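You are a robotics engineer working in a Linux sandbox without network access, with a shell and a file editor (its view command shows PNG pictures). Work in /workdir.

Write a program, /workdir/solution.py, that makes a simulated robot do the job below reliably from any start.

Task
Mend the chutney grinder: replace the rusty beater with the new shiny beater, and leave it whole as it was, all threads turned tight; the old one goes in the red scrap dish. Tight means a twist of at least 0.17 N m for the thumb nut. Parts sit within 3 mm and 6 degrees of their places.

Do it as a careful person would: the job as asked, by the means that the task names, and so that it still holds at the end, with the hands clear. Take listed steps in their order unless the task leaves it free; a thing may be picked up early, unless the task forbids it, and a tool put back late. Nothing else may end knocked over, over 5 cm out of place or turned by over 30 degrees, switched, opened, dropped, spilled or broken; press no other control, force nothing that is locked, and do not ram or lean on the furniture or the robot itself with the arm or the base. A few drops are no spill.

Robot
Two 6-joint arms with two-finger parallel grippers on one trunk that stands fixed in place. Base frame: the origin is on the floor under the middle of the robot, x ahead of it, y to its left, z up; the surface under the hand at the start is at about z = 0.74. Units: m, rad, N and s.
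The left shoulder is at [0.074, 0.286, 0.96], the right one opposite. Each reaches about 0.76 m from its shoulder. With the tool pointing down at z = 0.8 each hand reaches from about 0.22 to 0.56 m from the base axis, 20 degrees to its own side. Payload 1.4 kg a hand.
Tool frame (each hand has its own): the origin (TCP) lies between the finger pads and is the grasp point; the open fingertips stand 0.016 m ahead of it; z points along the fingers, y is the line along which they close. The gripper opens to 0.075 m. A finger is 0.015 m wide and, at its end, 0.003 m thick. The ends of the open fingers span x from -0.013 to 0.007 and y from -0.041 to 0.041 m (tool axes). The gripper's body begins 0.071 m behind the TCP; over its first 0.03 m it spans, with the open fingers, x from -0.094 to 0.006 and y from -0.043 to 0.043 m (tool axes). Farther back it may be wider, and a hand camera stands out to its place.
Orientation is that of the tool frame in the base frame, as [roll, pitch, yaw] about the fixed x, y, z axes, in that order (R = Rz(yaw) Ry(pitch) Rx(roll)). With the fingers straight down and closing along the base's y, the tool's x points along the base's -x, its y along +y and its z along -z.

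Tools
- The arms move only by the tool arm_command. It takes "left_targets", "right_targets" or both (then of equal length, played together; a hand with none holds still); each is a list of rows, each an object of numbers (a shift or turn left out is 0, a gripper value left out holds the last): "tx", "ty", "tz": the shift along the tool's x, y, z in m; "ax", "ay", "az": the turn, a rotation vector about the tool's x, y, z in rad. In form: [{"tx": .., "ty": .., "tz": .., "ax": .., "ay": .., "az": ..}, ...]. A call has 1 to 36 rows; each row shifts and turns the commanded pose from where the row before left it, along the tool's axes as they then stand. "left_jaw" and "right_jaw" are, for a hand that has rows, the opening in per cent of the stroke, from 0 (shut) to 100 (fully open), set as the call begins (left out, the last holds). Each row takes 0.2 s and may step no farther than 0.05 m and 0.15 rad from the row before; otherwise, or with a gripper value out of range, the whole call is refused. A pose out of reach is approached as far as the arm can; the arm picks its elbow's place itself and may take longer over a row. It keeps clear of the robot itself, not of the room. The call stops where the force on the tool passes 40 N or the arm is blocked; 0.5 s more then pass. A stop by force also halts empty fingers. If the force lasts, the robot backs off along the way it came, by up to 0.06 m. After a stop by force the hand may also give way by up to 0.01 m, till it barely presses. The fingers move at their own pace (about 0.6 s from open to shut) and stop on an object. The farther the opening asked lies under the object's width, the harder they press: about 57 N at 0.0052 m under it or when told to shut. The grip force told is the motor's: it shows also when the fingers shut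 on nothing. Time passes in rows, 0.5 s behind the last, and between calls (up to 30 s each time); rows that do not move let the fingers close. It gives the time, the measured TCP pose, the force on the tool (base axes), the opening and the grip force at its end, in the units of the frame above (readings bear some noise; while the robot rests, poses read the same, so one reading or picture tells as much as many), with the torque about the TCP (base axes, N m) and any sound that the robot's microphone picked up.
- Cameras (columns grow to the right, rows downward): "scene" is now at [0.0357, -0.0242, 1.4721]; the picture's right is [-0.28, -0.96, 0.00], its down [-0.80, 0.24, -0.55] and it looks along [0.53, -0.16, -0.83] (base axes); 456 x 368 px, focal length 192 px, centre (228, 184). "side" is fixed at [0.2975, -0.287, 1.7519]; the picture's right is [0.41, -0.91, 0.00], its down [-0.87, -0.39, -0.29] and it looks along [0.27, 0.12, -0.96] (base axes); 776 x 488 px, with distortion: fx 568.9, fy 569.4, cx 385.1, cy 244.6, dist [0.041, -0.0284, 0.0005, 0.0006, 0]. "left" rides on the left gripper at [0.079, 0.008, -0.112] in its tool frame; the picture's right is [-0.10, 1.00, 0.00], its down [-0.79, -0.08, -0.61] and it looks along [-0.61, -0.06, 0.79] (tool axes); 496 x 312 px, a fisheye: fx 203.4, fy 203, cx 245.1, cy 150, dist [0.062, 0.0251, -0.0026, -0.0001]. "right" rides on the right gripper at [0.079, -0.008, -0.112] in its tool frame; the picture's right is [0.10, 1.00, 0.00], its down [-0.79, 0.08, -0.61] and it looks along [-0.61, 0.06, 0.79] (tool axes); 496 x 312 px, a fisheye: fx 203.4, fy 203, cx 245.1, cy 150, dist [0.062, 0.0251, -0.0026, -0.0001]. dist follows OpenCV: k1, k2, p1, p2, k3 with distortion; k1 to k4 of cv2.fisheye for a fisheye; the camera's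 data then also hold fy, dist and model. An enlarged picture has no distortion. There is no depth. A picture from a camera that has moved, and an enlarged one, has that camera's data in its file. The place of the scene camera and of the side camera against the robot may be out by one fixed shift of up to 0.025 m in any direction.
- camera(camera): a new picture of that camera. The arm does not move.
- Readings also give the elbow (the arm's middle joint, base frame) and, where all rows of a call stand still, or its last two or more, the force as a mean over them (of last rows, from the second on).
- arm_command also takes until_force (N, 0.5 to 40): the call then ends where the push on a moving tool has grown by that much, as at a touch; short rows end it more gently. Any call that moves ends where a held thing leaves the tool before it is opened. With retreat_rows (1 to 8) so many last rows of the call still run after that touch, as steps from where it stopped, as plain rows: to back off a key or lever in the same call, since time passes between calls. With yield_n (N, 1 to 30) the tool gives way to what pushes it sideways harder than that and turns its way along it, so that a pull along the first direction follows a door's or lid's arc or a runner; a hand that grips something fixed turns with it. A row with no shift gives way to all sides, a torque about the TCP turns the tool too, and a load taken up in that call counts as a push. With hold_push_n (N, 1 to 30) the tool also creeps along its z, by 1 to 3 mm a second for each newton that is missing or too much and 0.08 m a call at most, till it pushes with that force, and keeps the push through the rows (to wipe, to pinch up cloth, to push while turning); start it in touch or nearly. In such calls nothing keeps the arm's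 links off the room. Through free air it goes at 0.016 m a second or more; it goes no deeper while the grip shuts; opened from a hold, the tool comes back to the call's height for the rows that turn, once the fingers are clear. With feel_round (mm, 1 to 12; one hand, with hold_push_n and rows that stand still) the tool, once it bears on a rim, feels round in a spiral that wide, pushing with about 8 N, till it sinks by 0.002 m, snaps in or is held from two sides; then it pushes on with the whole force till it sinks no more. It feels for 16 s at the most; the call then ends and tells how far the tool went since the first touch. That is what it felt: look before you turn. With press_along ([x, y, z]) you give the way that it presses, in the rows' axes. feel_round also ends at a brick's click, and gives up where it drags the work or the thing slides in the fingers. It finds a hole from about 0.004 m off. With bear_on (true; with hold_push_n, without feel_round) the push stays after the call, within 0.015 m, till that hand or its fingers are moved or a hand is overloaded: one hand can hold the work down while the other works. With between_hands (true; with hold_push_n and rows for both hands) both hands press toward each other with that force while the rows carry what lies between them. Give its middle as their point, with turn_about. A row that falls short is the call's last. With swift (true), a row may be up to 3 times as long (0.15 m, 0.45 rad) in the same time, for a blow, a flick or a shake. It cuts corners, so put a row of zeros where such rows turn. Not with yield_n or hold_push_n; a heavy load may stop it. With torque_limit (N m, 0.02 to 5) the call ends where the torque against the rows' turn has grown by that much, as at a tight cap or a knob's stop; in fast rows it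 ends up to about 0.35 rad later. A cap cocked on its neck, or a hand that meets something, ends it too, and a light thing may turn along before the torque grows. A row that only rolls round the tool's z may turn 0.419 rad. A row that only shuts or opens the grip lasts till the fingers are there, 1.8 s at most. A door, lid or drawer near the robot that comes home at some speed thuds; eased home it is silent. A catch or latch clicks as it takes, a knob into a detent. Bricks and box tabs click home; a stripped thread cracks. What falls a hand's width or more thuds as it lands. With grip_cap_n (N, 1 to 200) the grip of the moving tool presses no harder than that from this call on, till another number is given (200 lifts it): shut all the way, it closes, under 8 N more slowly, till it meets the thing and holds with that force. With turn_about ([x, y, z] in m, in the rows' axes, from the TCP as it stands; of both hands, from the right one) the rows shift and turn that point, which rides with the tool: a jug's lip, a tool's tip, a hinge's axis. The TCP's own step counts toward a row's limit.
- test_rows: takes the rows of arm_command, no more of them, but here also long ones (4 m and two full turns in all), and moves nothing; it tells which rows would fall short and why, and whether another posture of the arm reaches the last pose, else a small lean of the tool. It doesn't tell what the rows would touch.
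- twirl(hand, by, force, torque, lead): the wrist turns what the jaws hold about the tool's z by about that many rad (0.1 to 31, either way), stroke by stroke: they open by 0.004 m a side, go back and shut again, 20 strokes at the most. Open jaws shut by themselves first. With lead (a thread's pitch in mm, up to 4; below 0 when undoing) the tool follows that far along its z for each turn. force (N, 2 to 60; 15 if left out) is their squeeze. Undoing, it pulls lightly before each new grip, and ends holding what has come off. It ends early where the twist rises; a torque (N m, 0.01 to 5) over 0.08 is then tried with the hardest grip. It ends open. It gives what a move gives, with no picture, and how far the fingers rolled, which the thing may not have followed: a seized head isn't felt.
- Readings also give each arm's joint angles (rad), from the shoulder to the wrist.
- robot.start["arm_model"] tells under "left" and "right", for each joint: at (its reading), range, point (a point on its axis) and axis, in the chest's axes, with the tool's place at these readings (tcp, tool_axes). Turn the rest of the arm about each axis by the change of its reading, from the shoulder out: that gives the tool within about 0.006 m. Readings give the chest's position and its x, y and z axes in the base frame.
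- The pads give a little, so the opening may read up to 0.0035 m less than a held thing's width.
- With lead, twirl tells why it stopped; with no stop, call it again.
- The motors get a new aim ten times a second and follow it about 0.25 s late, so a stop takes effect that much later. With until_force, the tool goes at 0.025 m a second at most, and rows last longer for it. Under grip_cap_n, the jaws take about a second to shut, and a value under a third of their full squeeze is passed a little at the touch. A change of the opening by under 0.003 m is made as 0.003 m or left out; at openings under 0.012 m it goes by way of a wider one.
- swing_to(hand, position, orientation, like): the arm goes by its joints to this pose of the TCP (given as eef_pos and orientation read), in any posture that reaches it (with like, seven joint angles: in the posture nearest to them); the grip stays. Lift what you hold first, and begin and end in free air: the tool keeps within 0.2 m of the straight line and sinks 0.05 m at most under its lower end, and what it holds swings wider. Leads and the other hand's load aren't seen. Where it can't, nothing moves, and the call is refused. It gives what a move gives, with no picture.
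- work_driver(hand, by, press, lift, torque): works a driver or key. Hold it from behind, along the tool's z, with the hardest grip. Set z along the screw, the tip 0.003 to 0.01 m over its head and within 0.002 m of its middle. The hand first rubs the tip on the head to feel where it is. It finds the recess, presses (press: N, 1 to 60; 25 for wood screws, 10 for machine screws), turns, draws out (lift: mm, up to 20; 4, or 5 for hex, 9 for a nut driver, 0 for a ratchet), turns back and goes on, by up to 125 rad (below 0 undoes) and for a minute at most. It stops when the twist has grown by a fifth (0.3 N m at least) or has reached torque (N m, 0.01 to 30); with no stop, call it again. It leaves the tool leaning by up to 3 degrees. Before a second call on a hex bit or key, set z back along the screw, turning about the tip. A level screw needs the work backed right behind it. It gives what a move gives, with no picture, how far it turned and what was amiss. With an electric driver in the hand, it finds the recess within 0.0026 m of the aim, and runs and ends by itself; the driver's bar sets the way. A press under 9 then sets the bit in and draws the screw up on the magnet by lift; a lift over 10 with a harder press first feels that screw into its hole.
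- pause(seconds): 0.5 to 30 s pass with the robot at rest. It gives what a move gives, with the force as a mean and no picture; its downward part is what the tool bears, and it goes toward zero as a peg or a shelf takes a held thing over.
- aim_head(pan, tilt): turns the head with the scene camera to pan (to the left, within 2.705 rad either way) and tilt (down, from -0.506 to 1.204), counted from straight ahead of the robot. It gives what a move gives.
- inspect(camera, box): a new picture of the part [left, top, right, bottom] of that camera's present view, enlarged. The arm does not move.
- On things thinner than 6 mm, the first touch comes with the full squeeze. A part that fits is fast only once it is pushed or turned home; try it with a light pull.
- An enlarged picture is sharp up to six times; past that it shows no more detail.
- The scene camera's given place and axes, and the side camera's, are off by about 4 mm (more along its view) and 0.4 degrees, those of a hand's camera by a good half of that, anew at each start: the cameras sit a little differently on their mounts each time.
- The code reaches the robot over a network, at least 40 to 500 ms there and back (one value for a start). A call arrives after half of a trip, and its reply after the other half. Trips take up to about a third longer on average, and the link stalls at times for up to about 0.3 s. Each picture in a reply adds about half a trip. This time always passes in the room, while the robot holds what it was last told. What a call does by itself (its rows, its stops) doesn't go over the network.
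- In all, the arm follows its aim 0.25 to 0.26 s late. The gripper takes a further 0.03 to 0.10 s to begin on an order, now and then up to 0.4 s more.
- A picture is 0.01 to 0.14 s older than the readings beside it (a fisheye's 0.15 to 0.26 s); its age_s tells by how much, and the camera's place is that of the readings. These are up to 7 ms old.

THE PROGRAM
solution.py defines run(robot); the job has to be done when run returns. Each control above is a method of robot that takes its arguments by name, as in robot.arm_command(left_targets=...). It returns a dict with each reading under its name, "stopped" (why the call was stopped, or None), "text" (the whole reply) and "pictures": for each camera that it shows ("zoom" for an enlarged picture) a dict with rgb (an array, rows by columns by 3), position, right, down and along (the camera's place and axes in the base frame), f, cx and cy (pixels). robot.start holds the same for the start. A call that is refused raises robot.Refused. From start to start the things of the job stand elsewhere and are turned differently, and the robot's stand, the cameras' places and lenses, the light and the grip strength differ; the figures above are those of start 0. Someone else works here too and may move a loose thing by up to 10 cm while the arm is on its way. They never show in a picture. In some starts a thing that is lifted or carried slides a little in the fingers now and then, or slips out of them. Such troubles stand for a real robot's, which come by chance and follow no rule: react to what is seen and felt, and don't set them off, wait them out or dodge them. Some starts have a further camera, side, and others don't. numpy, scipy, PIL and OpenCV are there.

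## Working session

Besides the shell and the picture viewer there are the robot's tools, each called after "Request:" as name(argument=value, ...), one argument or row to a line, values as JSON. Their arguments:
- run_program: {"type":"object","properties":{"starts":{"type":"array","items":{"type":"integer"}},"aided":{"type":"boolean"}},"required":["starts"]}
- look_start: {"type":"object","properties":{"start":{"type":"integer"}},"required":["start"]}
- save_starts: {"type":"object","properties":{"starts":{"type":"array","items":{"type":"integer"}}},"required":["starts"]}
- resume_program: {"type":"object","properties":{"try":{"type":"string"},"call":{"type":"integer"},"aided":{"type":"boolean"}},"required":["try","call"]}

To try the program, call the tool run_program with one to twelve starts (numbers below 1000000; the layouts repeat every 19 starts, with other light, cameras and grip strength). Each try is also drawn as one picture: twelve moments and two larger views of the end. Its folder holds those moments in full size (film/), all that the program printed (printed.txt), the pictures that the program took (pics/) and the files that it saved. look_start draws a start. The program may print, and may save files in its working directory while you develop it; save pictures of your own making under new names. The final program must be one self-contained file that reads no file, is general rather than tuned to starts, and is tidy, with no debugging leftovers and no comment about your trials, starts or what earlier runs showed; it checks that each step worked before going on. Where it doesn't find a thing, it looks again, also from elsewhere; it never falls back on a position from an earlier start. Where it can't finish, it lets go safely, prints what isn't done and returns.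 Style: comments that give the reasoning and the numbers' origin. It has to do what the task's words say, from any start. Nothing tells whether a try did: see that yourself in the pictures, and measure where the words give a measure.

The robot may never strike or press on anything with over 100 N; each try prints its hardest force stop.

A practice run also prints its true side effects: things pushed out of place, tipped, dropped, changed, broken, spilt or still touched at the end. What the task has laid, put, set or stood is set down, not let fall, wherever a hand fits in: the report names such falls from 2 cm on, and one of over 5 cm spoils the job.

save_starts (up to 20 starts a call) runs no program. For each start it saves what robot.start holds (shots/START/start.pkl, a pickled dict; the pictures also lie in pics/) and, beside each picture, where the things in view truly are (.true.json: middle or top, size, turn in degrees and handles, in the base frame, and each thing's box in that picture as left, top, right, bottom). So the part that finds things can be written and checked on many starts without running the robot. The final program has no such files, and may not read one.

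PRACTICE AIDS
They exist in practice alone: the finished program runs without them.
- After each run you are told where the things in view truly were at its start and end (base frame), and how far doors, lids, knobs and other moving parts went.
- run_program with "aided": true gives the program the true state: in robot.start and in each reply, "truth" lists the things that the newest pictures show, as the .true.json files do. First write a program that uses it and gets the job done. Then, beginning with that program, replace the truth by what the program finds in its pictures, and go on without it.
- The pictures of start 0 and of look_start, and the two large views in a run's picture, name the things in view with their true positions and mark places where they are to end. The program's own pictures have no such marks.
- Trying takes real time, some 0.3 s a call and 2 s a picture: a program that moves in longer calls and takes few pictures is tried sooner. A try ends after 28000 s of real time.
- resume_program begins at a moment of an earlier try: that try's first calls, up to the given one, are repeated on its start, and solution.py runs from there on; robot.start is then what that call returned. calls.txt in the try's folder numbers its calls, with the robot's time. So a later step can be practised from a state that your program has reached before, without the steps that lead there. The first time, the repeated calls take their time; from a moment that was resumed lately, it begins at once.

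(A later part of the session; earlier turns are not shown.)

View /tmp/m.png

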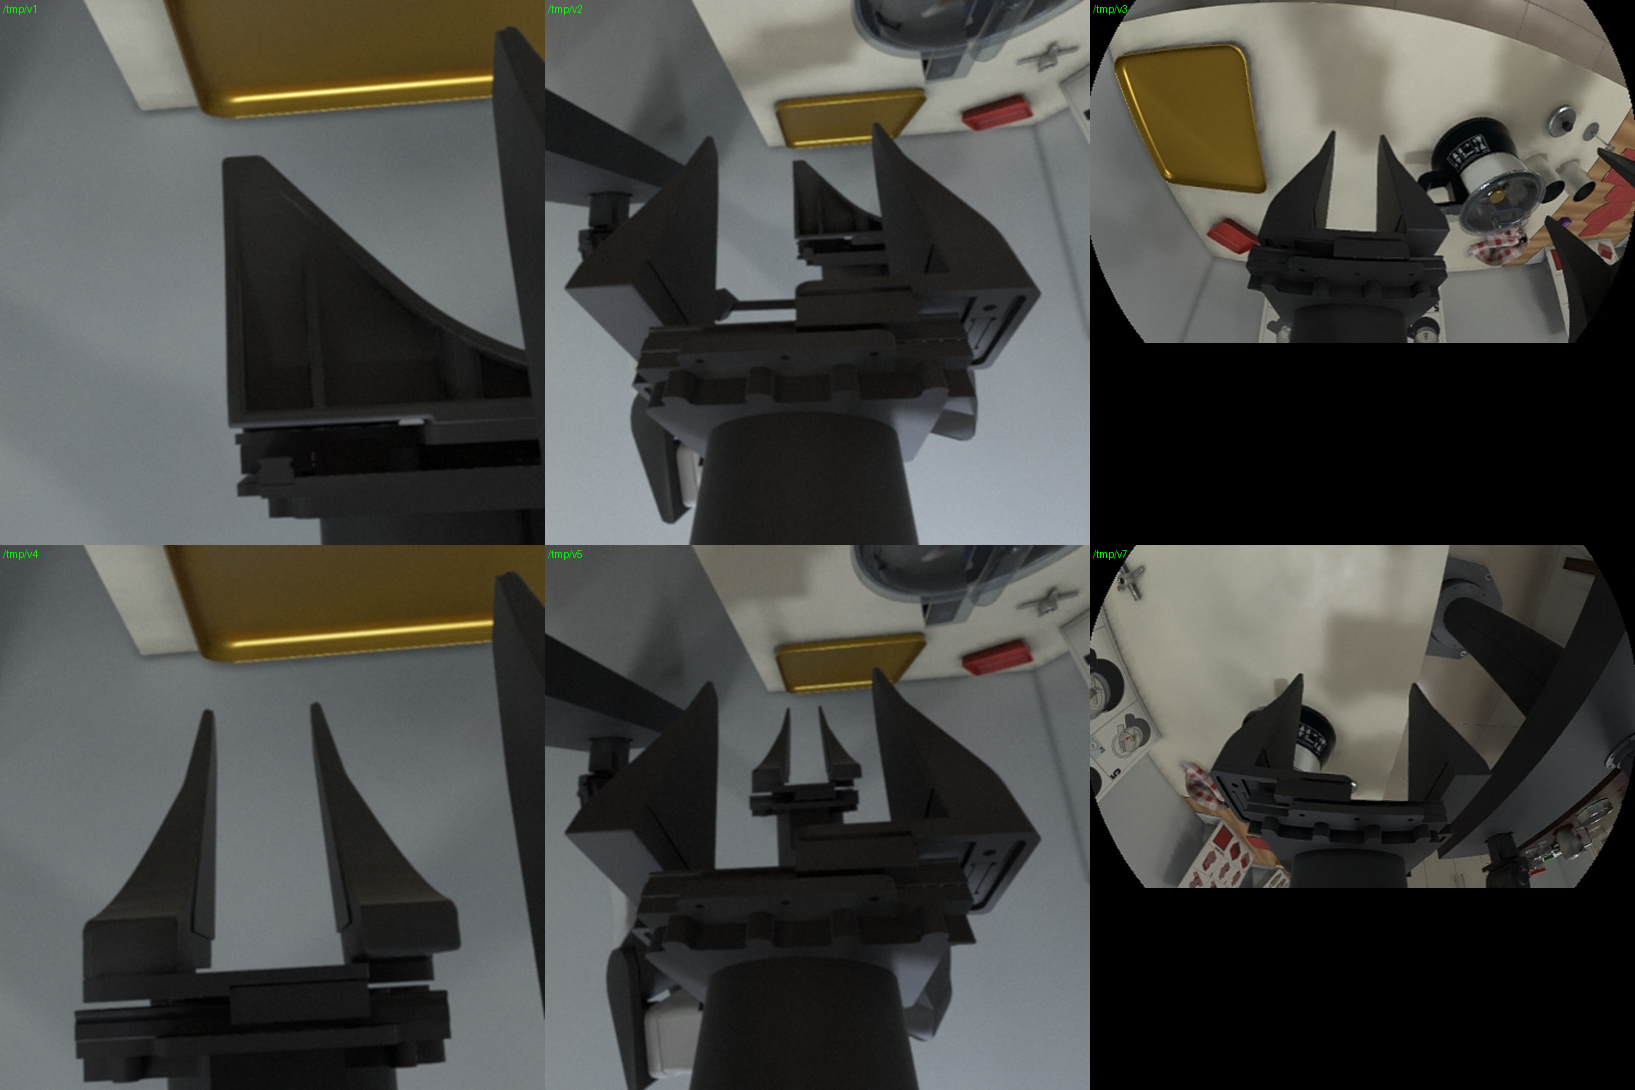

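```bash
cd /workdir && ls -la src dev && wc -l src/*.py
```

```text
dev:
total 144
drwxr-xr-x 3 agent agent  4096 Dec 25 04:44 .
drwxr-xr-x 8 agent agent  4096 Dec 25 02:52 ..
drwxr-xr-x 2 agent agent  4096 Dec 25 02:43 __pycache__
-rw-r--r-- 1 agent agent  5213 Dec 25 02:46 base.py
-rwxr-xr-x 1 agent agent   186 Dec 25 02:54 build.sh
-rw-r--r-- 1 agent agent   799 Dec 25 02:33 cam.py
-rw-r--r-- 1 agent agent  3855 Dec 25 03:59 devlib.py
-rw-r--r-- 1 agent agent  1028 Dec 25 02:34 e1.py
-rw-r--r-- 1 agent agent   466 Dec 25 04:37 e10.py
-rw-r--r-- 1 agent agent   635 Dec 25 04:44 e11.py
-rw-r--r-- 1 agent agent   476 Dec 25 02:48 e2.py
-rw-r--r-- 1 agent agent   963 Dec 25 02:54 e3.py
-rw-r--r-- 1 agent agent  1008 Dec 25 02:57 e4.py
-rw-r--r-- 1 agent agent   987 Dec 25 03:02 e5.py
-rw-r--r-- 1 agent agent   687 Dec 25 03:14 e6.py
-rw-r--r-- 1 agent agent  2035 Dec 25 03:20 e7.py
-rw-r--r-- 1 agent agent  1632 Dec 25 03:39 e8.py
-rw-r--r-- 1 agent agent   980 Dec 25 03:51 e9.py
-rw-r--r-- 1 agent agent  1302 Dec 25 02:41 fit.py
-rw-r--r-- 1 agent agent  1448 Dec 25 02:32 kin.py
-rw-r--r-- 1 agent agent   209 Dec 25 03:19 lay.py
-rw-r--r-- 1 agent agent 33119 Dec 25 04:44 lib.py
-rw-r--r-- 1 agent agent   703 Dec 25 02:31 mont.py
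-rwxr-xr-x 1 agent agent   230 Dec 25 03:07 o.sh
-rw-r--r-- 1 agent agent  5041 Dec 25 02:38 sfm.py
-rw-r--r-- 1 agent agent   441 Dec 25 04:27 vm.py

src:
total 44
drwxr-xr-x 2 agent agent 4096 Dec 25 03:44 .
drwxr-xr-x 8 agent agent 4096 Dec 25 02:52 ..
-rw-r--r-- 1 agent agent 6125 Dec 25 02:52 p1_geom.py
-rw-r--r-- 1 agent agent 9712 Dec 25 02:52 p2_calib.py
-rw-r--r-- 1 agent agent 7799 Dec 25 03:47 p3_arm.py
-rw-r--r-- 1 agent agent 3030 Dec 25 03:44 p4_sight.py
-rw-r--r-- 1 agent agent 2598 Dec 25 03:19 p5_moves.py
  171 src/p1_geom.py
  190 src/p2_calib.py
  177 src/p3_arm.py
   54 src/p4_sight.py
   46 src/p5_moves.py
  638 total
```

```bash
cd /workdir && cat src/p1_geom.py src/p2_calib.py
```

```text
import cv2
import numpy as np
from scipy import ndimage
from scipy.optimize import least_squares
from scipy.spatial.transform import Rotation

UP = np.array([0.0, 0.0, 1.0])
SIDE = {"left": 1, "right": -1}
TABLE_Z = 0.74


class Failed(Exception):
    """A step could not be done; the text says which."""


# ---------------------------------------------------------------- geometry

def turn(vector):
    return Rotation.from_rotvec(vector).as_matrix()


def turn_of(matrix):
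    return Rotation.from_matrix(matrix).as_rotvec()


def rot_x(a):
    c, s = np.cos(a), np.sin(a)
    return np.array([[1, 0, 0], [0, c, -s], [0, s, c]])


def rot_y(a):
    c, s = np.cos(a), np.sin(a)
    return np.array([[c, 0, s], [0, 1, 0], [-s, 0, c]])


def rot_z(a):
    c, s = np.cos(a), np.sin(a)
    return np.array([[c, -s, 0], [s, c, 0], [0, 0, 1]])


def wrap(a, period=2 * np.pi):
    return (a + period / 2) % period - period / 2


def heading(a):
    return np.array([np.cos(a), np.sin(a), 0.0])


def at_height(p, z):
    return np.array([p[0], p[1], z])


def flat_distance(p, q):
    return float(np.hypot(p[0] - q[0], p[1] - q[1]))


HANGING = np.diag([-1.0, 1.0, -1.0])


def down(yaw, lean=0.0):
    """Fingers down, the hand's camera looking along `yaw`; `lean` swings the fingertips that way."""
    return rot_z(yaw) @ rot_y(-lean) @ HANGING


def yaw_of(R):
    """The yaw of down() that has the same closing line as R."""
    return np.arctan2(-R[0, 1], R[1, 1])


# Link lengths and joint ranges are those of robot.start["arm_model"], with the joints set straight.
UPPER_ARM, FOREARM, WRIST = 0.264, np.array([0.245, 0.0, 0.06]), np.array([0.0, 0.0, -0.074])
WRIST_TO_TCP = np.array([0.0439, 0.0, 0.1663])
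JOINT_LOW = np.array([-2.58, -1.53, 0.035, -1.536, 0.035, -2.059])
JOINT_HIGH = np.array([3.01, 2.059, 3.05, 1.536, 3.10, 2.059])


def shoulder(hand):
    return np.array([0.06, 0.3 * SIDE[hand], 0.96])


def forward(hand, q):
    """Tool pose at the six joint angles q."""
    s = SIDE[hand]
    R = rot_z(-s * q[0])
    p = shoulder(hand) + 0.02 * R[:, 0]
    R = R @ rot_y(q[1])
    p = p + UPPER_ARM * R[:, 2]
    R = R @ rot_y(q[2] - np.pi / 2)
    p = p + R @ FOREARM
    R = R @ rot_y(q[3] - np.pi / 2)
    p = p + R @ WRIST
    R = R @ rot_x(s * (q[4] - np.pi / 2)) @ rot_z(s * q[5]) @ HANGING
    return p + R @ WRIST_TO_TCP, R


def inverse(hand, p, R):
    """Joint angles (elbow up) for a tool pose, or None if the arm is too short."""
    s = SIDE[hand]
    wrist = p - R @ WRIST_TO_TCP - shoulder(hand)
    swing = np.arctan2(wrist[1], wrist[0])
    M = rot_z(-swing) @ R @ HANGING
    pitch = np.arctan2(M[0, 2], M[2, 2])
    side = -np.arcsin(np.clip(M[1, 2], -1, 1))
    roll = np.arctan2(M[1, 0], M[1, 1])
    end = rot_z(-swing) @ wrist - [0.02, 0, 0] - rot_y(pitch) @ WRIST
    span = np.hypot(end[0], end[2])
    cosine = (UPPER_ARM ** 2 + span ** 2 - FOREARM @ FOREARM) / (2 * UPPER_ARM * span)
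    if abs(cosine) > 1:
        return None
    upper = np.arctan2(end[0], end[2]) - np.arccos(cosine)
    fore = end - UPPER_ARM * np.array([np.sin(upper), 0, np.cos(upper)])
    fore = np.arctan2(FOREARM[2], FOREARM[0]) - np.arctan2(fore[2], fore[0])
    return np.array([-s * swing, upper, fore - upper + np.pi / 2, pitch - fore + np.pi / 2,
                     np.pi / 2 + s * side, s * roll])


# ---------------------------------------------------------------- pictures

class View:
    """A picture with its lens and its camera's pose (the columns of R: right, down, along)."""

    def __init__(self, picture):
        self.rgb = np.ascontiguousarray(picture["rgb"])
        self.f = np.array([picture["f"], picture.get("fy", picture["f"])], float)
        self.c = np.array([picture["cx"], picture["cy"]], float)
        self.k = np.array(picture["dist"], float) if picture.get("model") == "fisheye" else None
        u, _, v = np.linalg.svd(np.array([picture[a] for a in ("right", "down", "along")], float).T)
        self.p, self.R = np.array(picture["position"], float), u @ v
        self.size = np.array(self.rgb.shape[1::-1])

    def project(self, points):
        """Picture coordinates, counted from the corner of the first pixel."""
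        x = (np.asarray(points, float) - self.p) @ self.R
        if self.k is None:
            return self.c + self.f * x[..., :2] / np.maximum(x[..., 2:], 1e-6)
        r = np.maximum(np.hypot(x[..., 0], x[..., 1]), 1e-9)
        angle = np.minimum(np.arctan2(r, x[..., 2]), 1.6)
        angle = angle * np.polyval([*self.k[::-1], 1], angle ** 2)
        return self.c + self.f * x[..., :2] * (angle / r)[..., None]

    def bearings(self, pixels):
        """Unit rays in the camera's own axes."""
        x = (np.asarray(pixels, float) - self.c) / self.f
        r = np.maximum(np.hypot(x[..., 0], x[..., 1]), 1e-9)
        if self.k is None:
            angle = np.arctan(r)
        else:
            angle = r.copy()
            for _ in range(8):
                slope = np.polyval([*(self.k * [3, 5, 7, 9])[::-1], 1], angle ** 2)
                angle = angle - (angle * np.polyval([*self.k[::-1], 1], angle ** 2) - r) / slope
        return np.concatenate([x * (np.sin(angle) / r)[..., None], np.cos(angle)[..., None]], -1)

    def on_level(self, pixels, z):
        """Where the rays through these pixels meet the level z."""
        rays = self.bearings(pixels) @ self.R.T
        return self.p + rays * ((z - self.p[2]) / rays[..., 2])[..., None]

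    def inside(self, pixels, border=2):
        return np.all((pixels > border) & (pixels < self.size - border), axis=-1)

    def sample(self, image, pixels):
        """Values of an image of this view's size at picture coordinates (any array shape)."""
        flat = (pixels.reshape(-1, 2) - 0.5).astype(np.float32)
        padded = np.zeros((-(-len(flat) // 1000) * 1000, 2), np.float32)
        padded[:len(flat)] = flat
        values = cv2.remap(image, padded.reshape(-1, 1000, 2), None, cv2.INTER_LINEAR,
                           borderMode=cv2.BORDER_REPLICATE)
        return values.reshape(len(padded), -1)[:len(flat)].reshape(pixels.shape[:-1] + image.shape[2:])


# ---------------------------------------------------------------- the arm's own errors

class ArmErrors:
    """What lies between the motors' readings and the true hand.

    The readings are out by a constant angle at each joint, which tilts the hand by several
    degrees, and the camera sits a little off its stated mount. Both show in how the room moves
    through the hand's pictures, so they are fitted to corner points seen from a dozen poses.
    """

    def __init__(self, hand, tool, view):
        self.hand = hand
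        p, R = tool
        self.mount = (R.T @ (view.p - p), R.T @ view.R)
        self.x = np.zeros(12)       # six joint offsets, the camera's shift, the camera's turn
        self.shift = np.zeros(3)    # brings the fitted frame back onto the base frame

    def joints_of(self, view):
        R = view.R @ self.mount[1].T
        return inverse(self.hand, view.p - R @ self.mount[0], R)

    def camera_in_tool(self, x=None):
        x = self.x if x is None else x
        return self.mount[0] + x[6:9], turn(x[9:12]) @ self.mount[1]

    def camera(self, q, x):
        p, R = forward(self.hand, q + x[:6])
        place, axes = self.camera_in_tool(x)
        return p + R @ place + self.shift, R @ axes

    def tool(self, q):
        p, R = forward(self.hand, q + self.x[:6])
        return p + self.shift, R

    def joints_for(self, p, R):
        q = inverse(self.hand, p - self.shift, R)
        return None if q is None else q - self.x[:6]

    def place(self, view):
        """Puts a view of this hand's camera where the camera truly was."""
        if not hasattr(view, "q"):
            view.q = self.joints_of(view)
        view.p, view.R = self.camera(view.q, self.x)
        view.tool = self.tool(view.q)
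        return view

    # Expected sizes: the first joint's offset only turns the whole frame and is left alone; the
    # camera's mount is good to about 2.5 mm and 0.25 degrees; the gears' play is near 0.12 degrees.
    SPREAD = np.array([1e-5, 0.015, 0.015, 0.1, 0.1, 0.1] + [0.0025] * 3 + [0.004] * 3)
    PLAY = 0.002

    def fit(self, views):
        """Fits the errors; returns the number of sightings that agree with the fit."""
        for view in views:
            self.place(view)
        points = [corner_points(view) for view in views]
        pairs = match_points(points)
        if len(pairs) < 200:
            return 0
        rays = np.concatenate([view.bearings(p[0]) for view, p in zip(views, points)])
        owner = np.concatenate([np.full(len(p[0]), i) for i, p in enumerate(points)])
        pairs = pairs[self._fit_pairs(views, rays, owner, pairs)]
        used, track = link_tracks(pairs, owner)
        if len(used) < 200:
            return 0
        agreeing = self._adjust(views, rays[used], owner[used], track)
        # The errors are smallest at the fingertips in the middle of the work space, so the fitted
        # frame is moved to agree with the readings there.
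        q = inverse(self.hand, np.array([0.38, 0.15 * SIDE[self.hand], 0.87]), down(-0.4 * SIDE[self.hand]))
        self.shift = forward(self.hand, q)[0] - forward(self.hand, q + self.x[:6])[0]
        for view in views:
            self.place(view)
        return agreeing

    def _fit_pairs(self, views, rays, owner, pairs):
        """First fit: two rays to one point lie in one plane with the line between the cameras."""
        i, j = owner[pairs[:, 0]], owner[pairs[:, 1]]

        def misfit(offsets):
            poses = [self.camera(view.q, np.r_[0, offsets, np.zeros(6)]) for view in views]
            places, axes = np.array([p for p, _ in poses]), np.array([R for _, R in poses])
            d = np.einsum("nij,nj->ni", axes[owner], rays)
            line = places[j] - places[i]
            line /= np.linalg.norm(line, axis=1, keepdims=True) + 1e-9
            return np.einsum("ni,ni->n", np.cross(d[pairs[:, 0]], d[pairs[:, 1]]), line)

        offsets = np.zeros(5)
        for scale in (0.04, 0.012, 0.004):
            offsets = least_squares(lambda o: np.r_[misfit(o), 0.02 * o / self.SPREAD[1:6]], offsets,
                                    loss="cauchy", f_scale=scale, x_scale=0.01, max_nfev=15).x
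        self.x = np.r_[0, offsets, np.zeros(6)]
        return np.abs(misfit(offsets)) < 0.012

    def _adjust(self, views, rays, owner, track):
        """Bundle adjustment of the errors, each picture's play and the points (Gauss-Newton)."""
        n, m = len(views), track.max() + 1
        spread = np.r_[self.SPREAD, np.full(6 * n, self.PLAY)]
        x = np.r_[self.x, np.zeros(6 * n)]
        points = None
        for scale in (0.01, 0.007, 0.005, 0.003, 0.002, 0.002, 0.0015, 0.0015, 0.0015, 0.0015):
            places, axes, slopes = np.zeros((n, 3)), np.zeros((n, 3, 3)), np.zeros((n, 6, len(x)))
            for i, view in enumerate(views):
                q = view.q + x[12 + 6 * i:18 + 6 * i]
                places[i], axes[i] = self.camera(q, x[:12])
                for k in range(12):
                    p, R = self.camera(q, x[:12] + 1e-6 * np.eye(12)[k])
                    slopes[i, :, k] = np.r_[turn_of(R @ axes[i].T), p - places[i]] / 1e-6
                slopes[i, :, 12 + 6 * i:18 + 6 * i] = slopes[i, :, :6]
            d = np.einsum("nij,nj->ni", axes[owner], rays)
            if points is None:
                across = np.eye(3) - d[:, :, None] * d[:, None, :]
                sums = sum_by(track, np.einsum("nij,nj->ni", across, places[owner]), m)
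                points = np.linalg.solve(sum_by(track, across, m) + 1e-9 * np.eye(3), sums[..., None])[..., 0]
            sight = points[track] - places[owner]
            length = np.linalg.norm(sight, axis=1)
            sight /= length[:, None]
            error = np.linalg.norm(sight - d, axis=1)
            weight = 1 / np.sqrt(1 + (error / scale) ** 2) / 0.0015 * (error < 6 * scale) * (length > 0.1)
            by_point = (np.eye(3) - sight[:, :, None] * sight[:, None, :]) / length[:, None, None]
            by_pose = np.concatenate([np.cross(d[:, None, :], -np.eye(3)), -by_point], 2)
            by_x = by_pose @ slopes[owner] * weight[:, None, None]
            by_point *= weight[:, None, None]
            misfit = (sight - d) * weight[:, None]
            # The points are eliminated first (Schur complement), which leaves a small dense system.
            to_point = by_point.transpose(0, 2, 1)
            inverse_pp = np.linalg.inv(sum_by(track, to_point @ by_point, m) + 4 * np.eye(3))
            mixed = sum_by(track, to_point @ by_x, m)
            pull = sum_by(track, np.einsum("nij,nj->ni", to_point, misfit), m)
            flat, reduced = by_x.reshape(-1, len(x)), (inverse_pp @ mixed).reshape(-1, len(x))
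            normal = flat.T @ flat - mixed.reshape(-1, len(x)).T @ reduced + np.diag(spread ** -2.0)
            step = -np.linalg.solve(normal, flat.T @ misfit.ravel() - reduced.T @ pull.ravel() + x / spread ** 2)
            x += step
            points -= np.einsum("nij,nj->ni", inverse_pp, pull + mixed @ step)
        self.x = x[:12]
        self.debug = dict(play=x[12:].reshape(n, 6), sd=np.sqrt(np.diag(np.linalg.inv(normal)))[:12], err=np.median(error), cnt=np.bincount(owner[error < 0.004], minlength=n), points=points)  # DEV
        return int((error < 0.004).sum())


def sum_by(index, values, count):
    total = np.zeros((count,) + values.shape[1:])
    np.add.at(total, index, values)
    return total


def corner_points(view):
    grey = cv2.cvtColor(view.rgb, cv2.COLOR_RGB2GRAY)
    grey = np.clip(grey * (170 / max(np.percentile(grey, 90), 20)), 0, 255).astype(np.uint8)
    grey = cv2.resize(grey, None, fx=1.5, fy=1.5, interpolation=cv2.INTER_CUBIC)
    sift = cv2.SIFT_create(1500, contrastThreshold=0.015, enable_precise_upscale=True)
    keys, looks = sift.detectAndCompute(grey, None)
    if looks is None:
        return np.zeros((0, 2)), np.zeros((0, 128), np.float32)
    small = np.array([k.size < 14 for k in keys])       # large blobs are placed too vaguely
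    pixels = (np.array([k.pt for k in keys]) + 0.5) / 1.5
    return pixels[small], np.sqrt(looks / (looks.sum(1, keepdims=True) + 1e-6))[small]


def match_points(points):
    """Pairs of point numbers (counted through all pictures) that look alike and like no other."""
    first = np.cumsum([0] + [len(p[0]) for p in points])
    pairs = [np.zeros((0, 2), int)]
    for i, (pixels_i, looks_i) in enumerate(points):
        for j, (pixels_j, looks_j) in enumerate(points[:i]):
            if min(len(pixels_i), len(pixels_j)) < 10:
                continue
            likeness = looks_i @ looks_j.T
            a = np.arange(len(likeness))
            b = likeness.argmax(1)
            good = likeness.argmax(0)[b] == a
            best = likeness[a, b]
            likeness[a, b] = 0
            good &= 1 - best < 0.6 * (1 - likeness.max(1))
            good &= np.linalg.norm(pixels_i - pixels_j[b], axis=1) > 3      # the gripper rides along
            pairs.append(np.stack([first[i] + a[good], first[j] + b[good]], 1))
    return np.concatenate(pairs)


def link_tracks(pairs, owner):
    """Chains pairs into tracks of three or more sightings, at most one from each picture."""
    label = np.arange(len(owner))
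    while np.any(label[pairs[:, 0]] != label[pairs[:, 1]]):
        low = label[pairs].min(1)
        np.minimum.at(label, pairs[:, 0], low)
        np.minimum.at(label, pairs[:, 1], low)
    size = np.bincount(label, minlength=len(owner))
    pictures = np.bincount(np.unique(np.stack([label, owner], 1), axis=0)[:, 0], minlength=len(owner))
    used = np.nonzero((size[label] >= 3) & (size[label] == pictures[label]))[0]
    return used, np.unique(label[used], return_inverse=True)[1]
```

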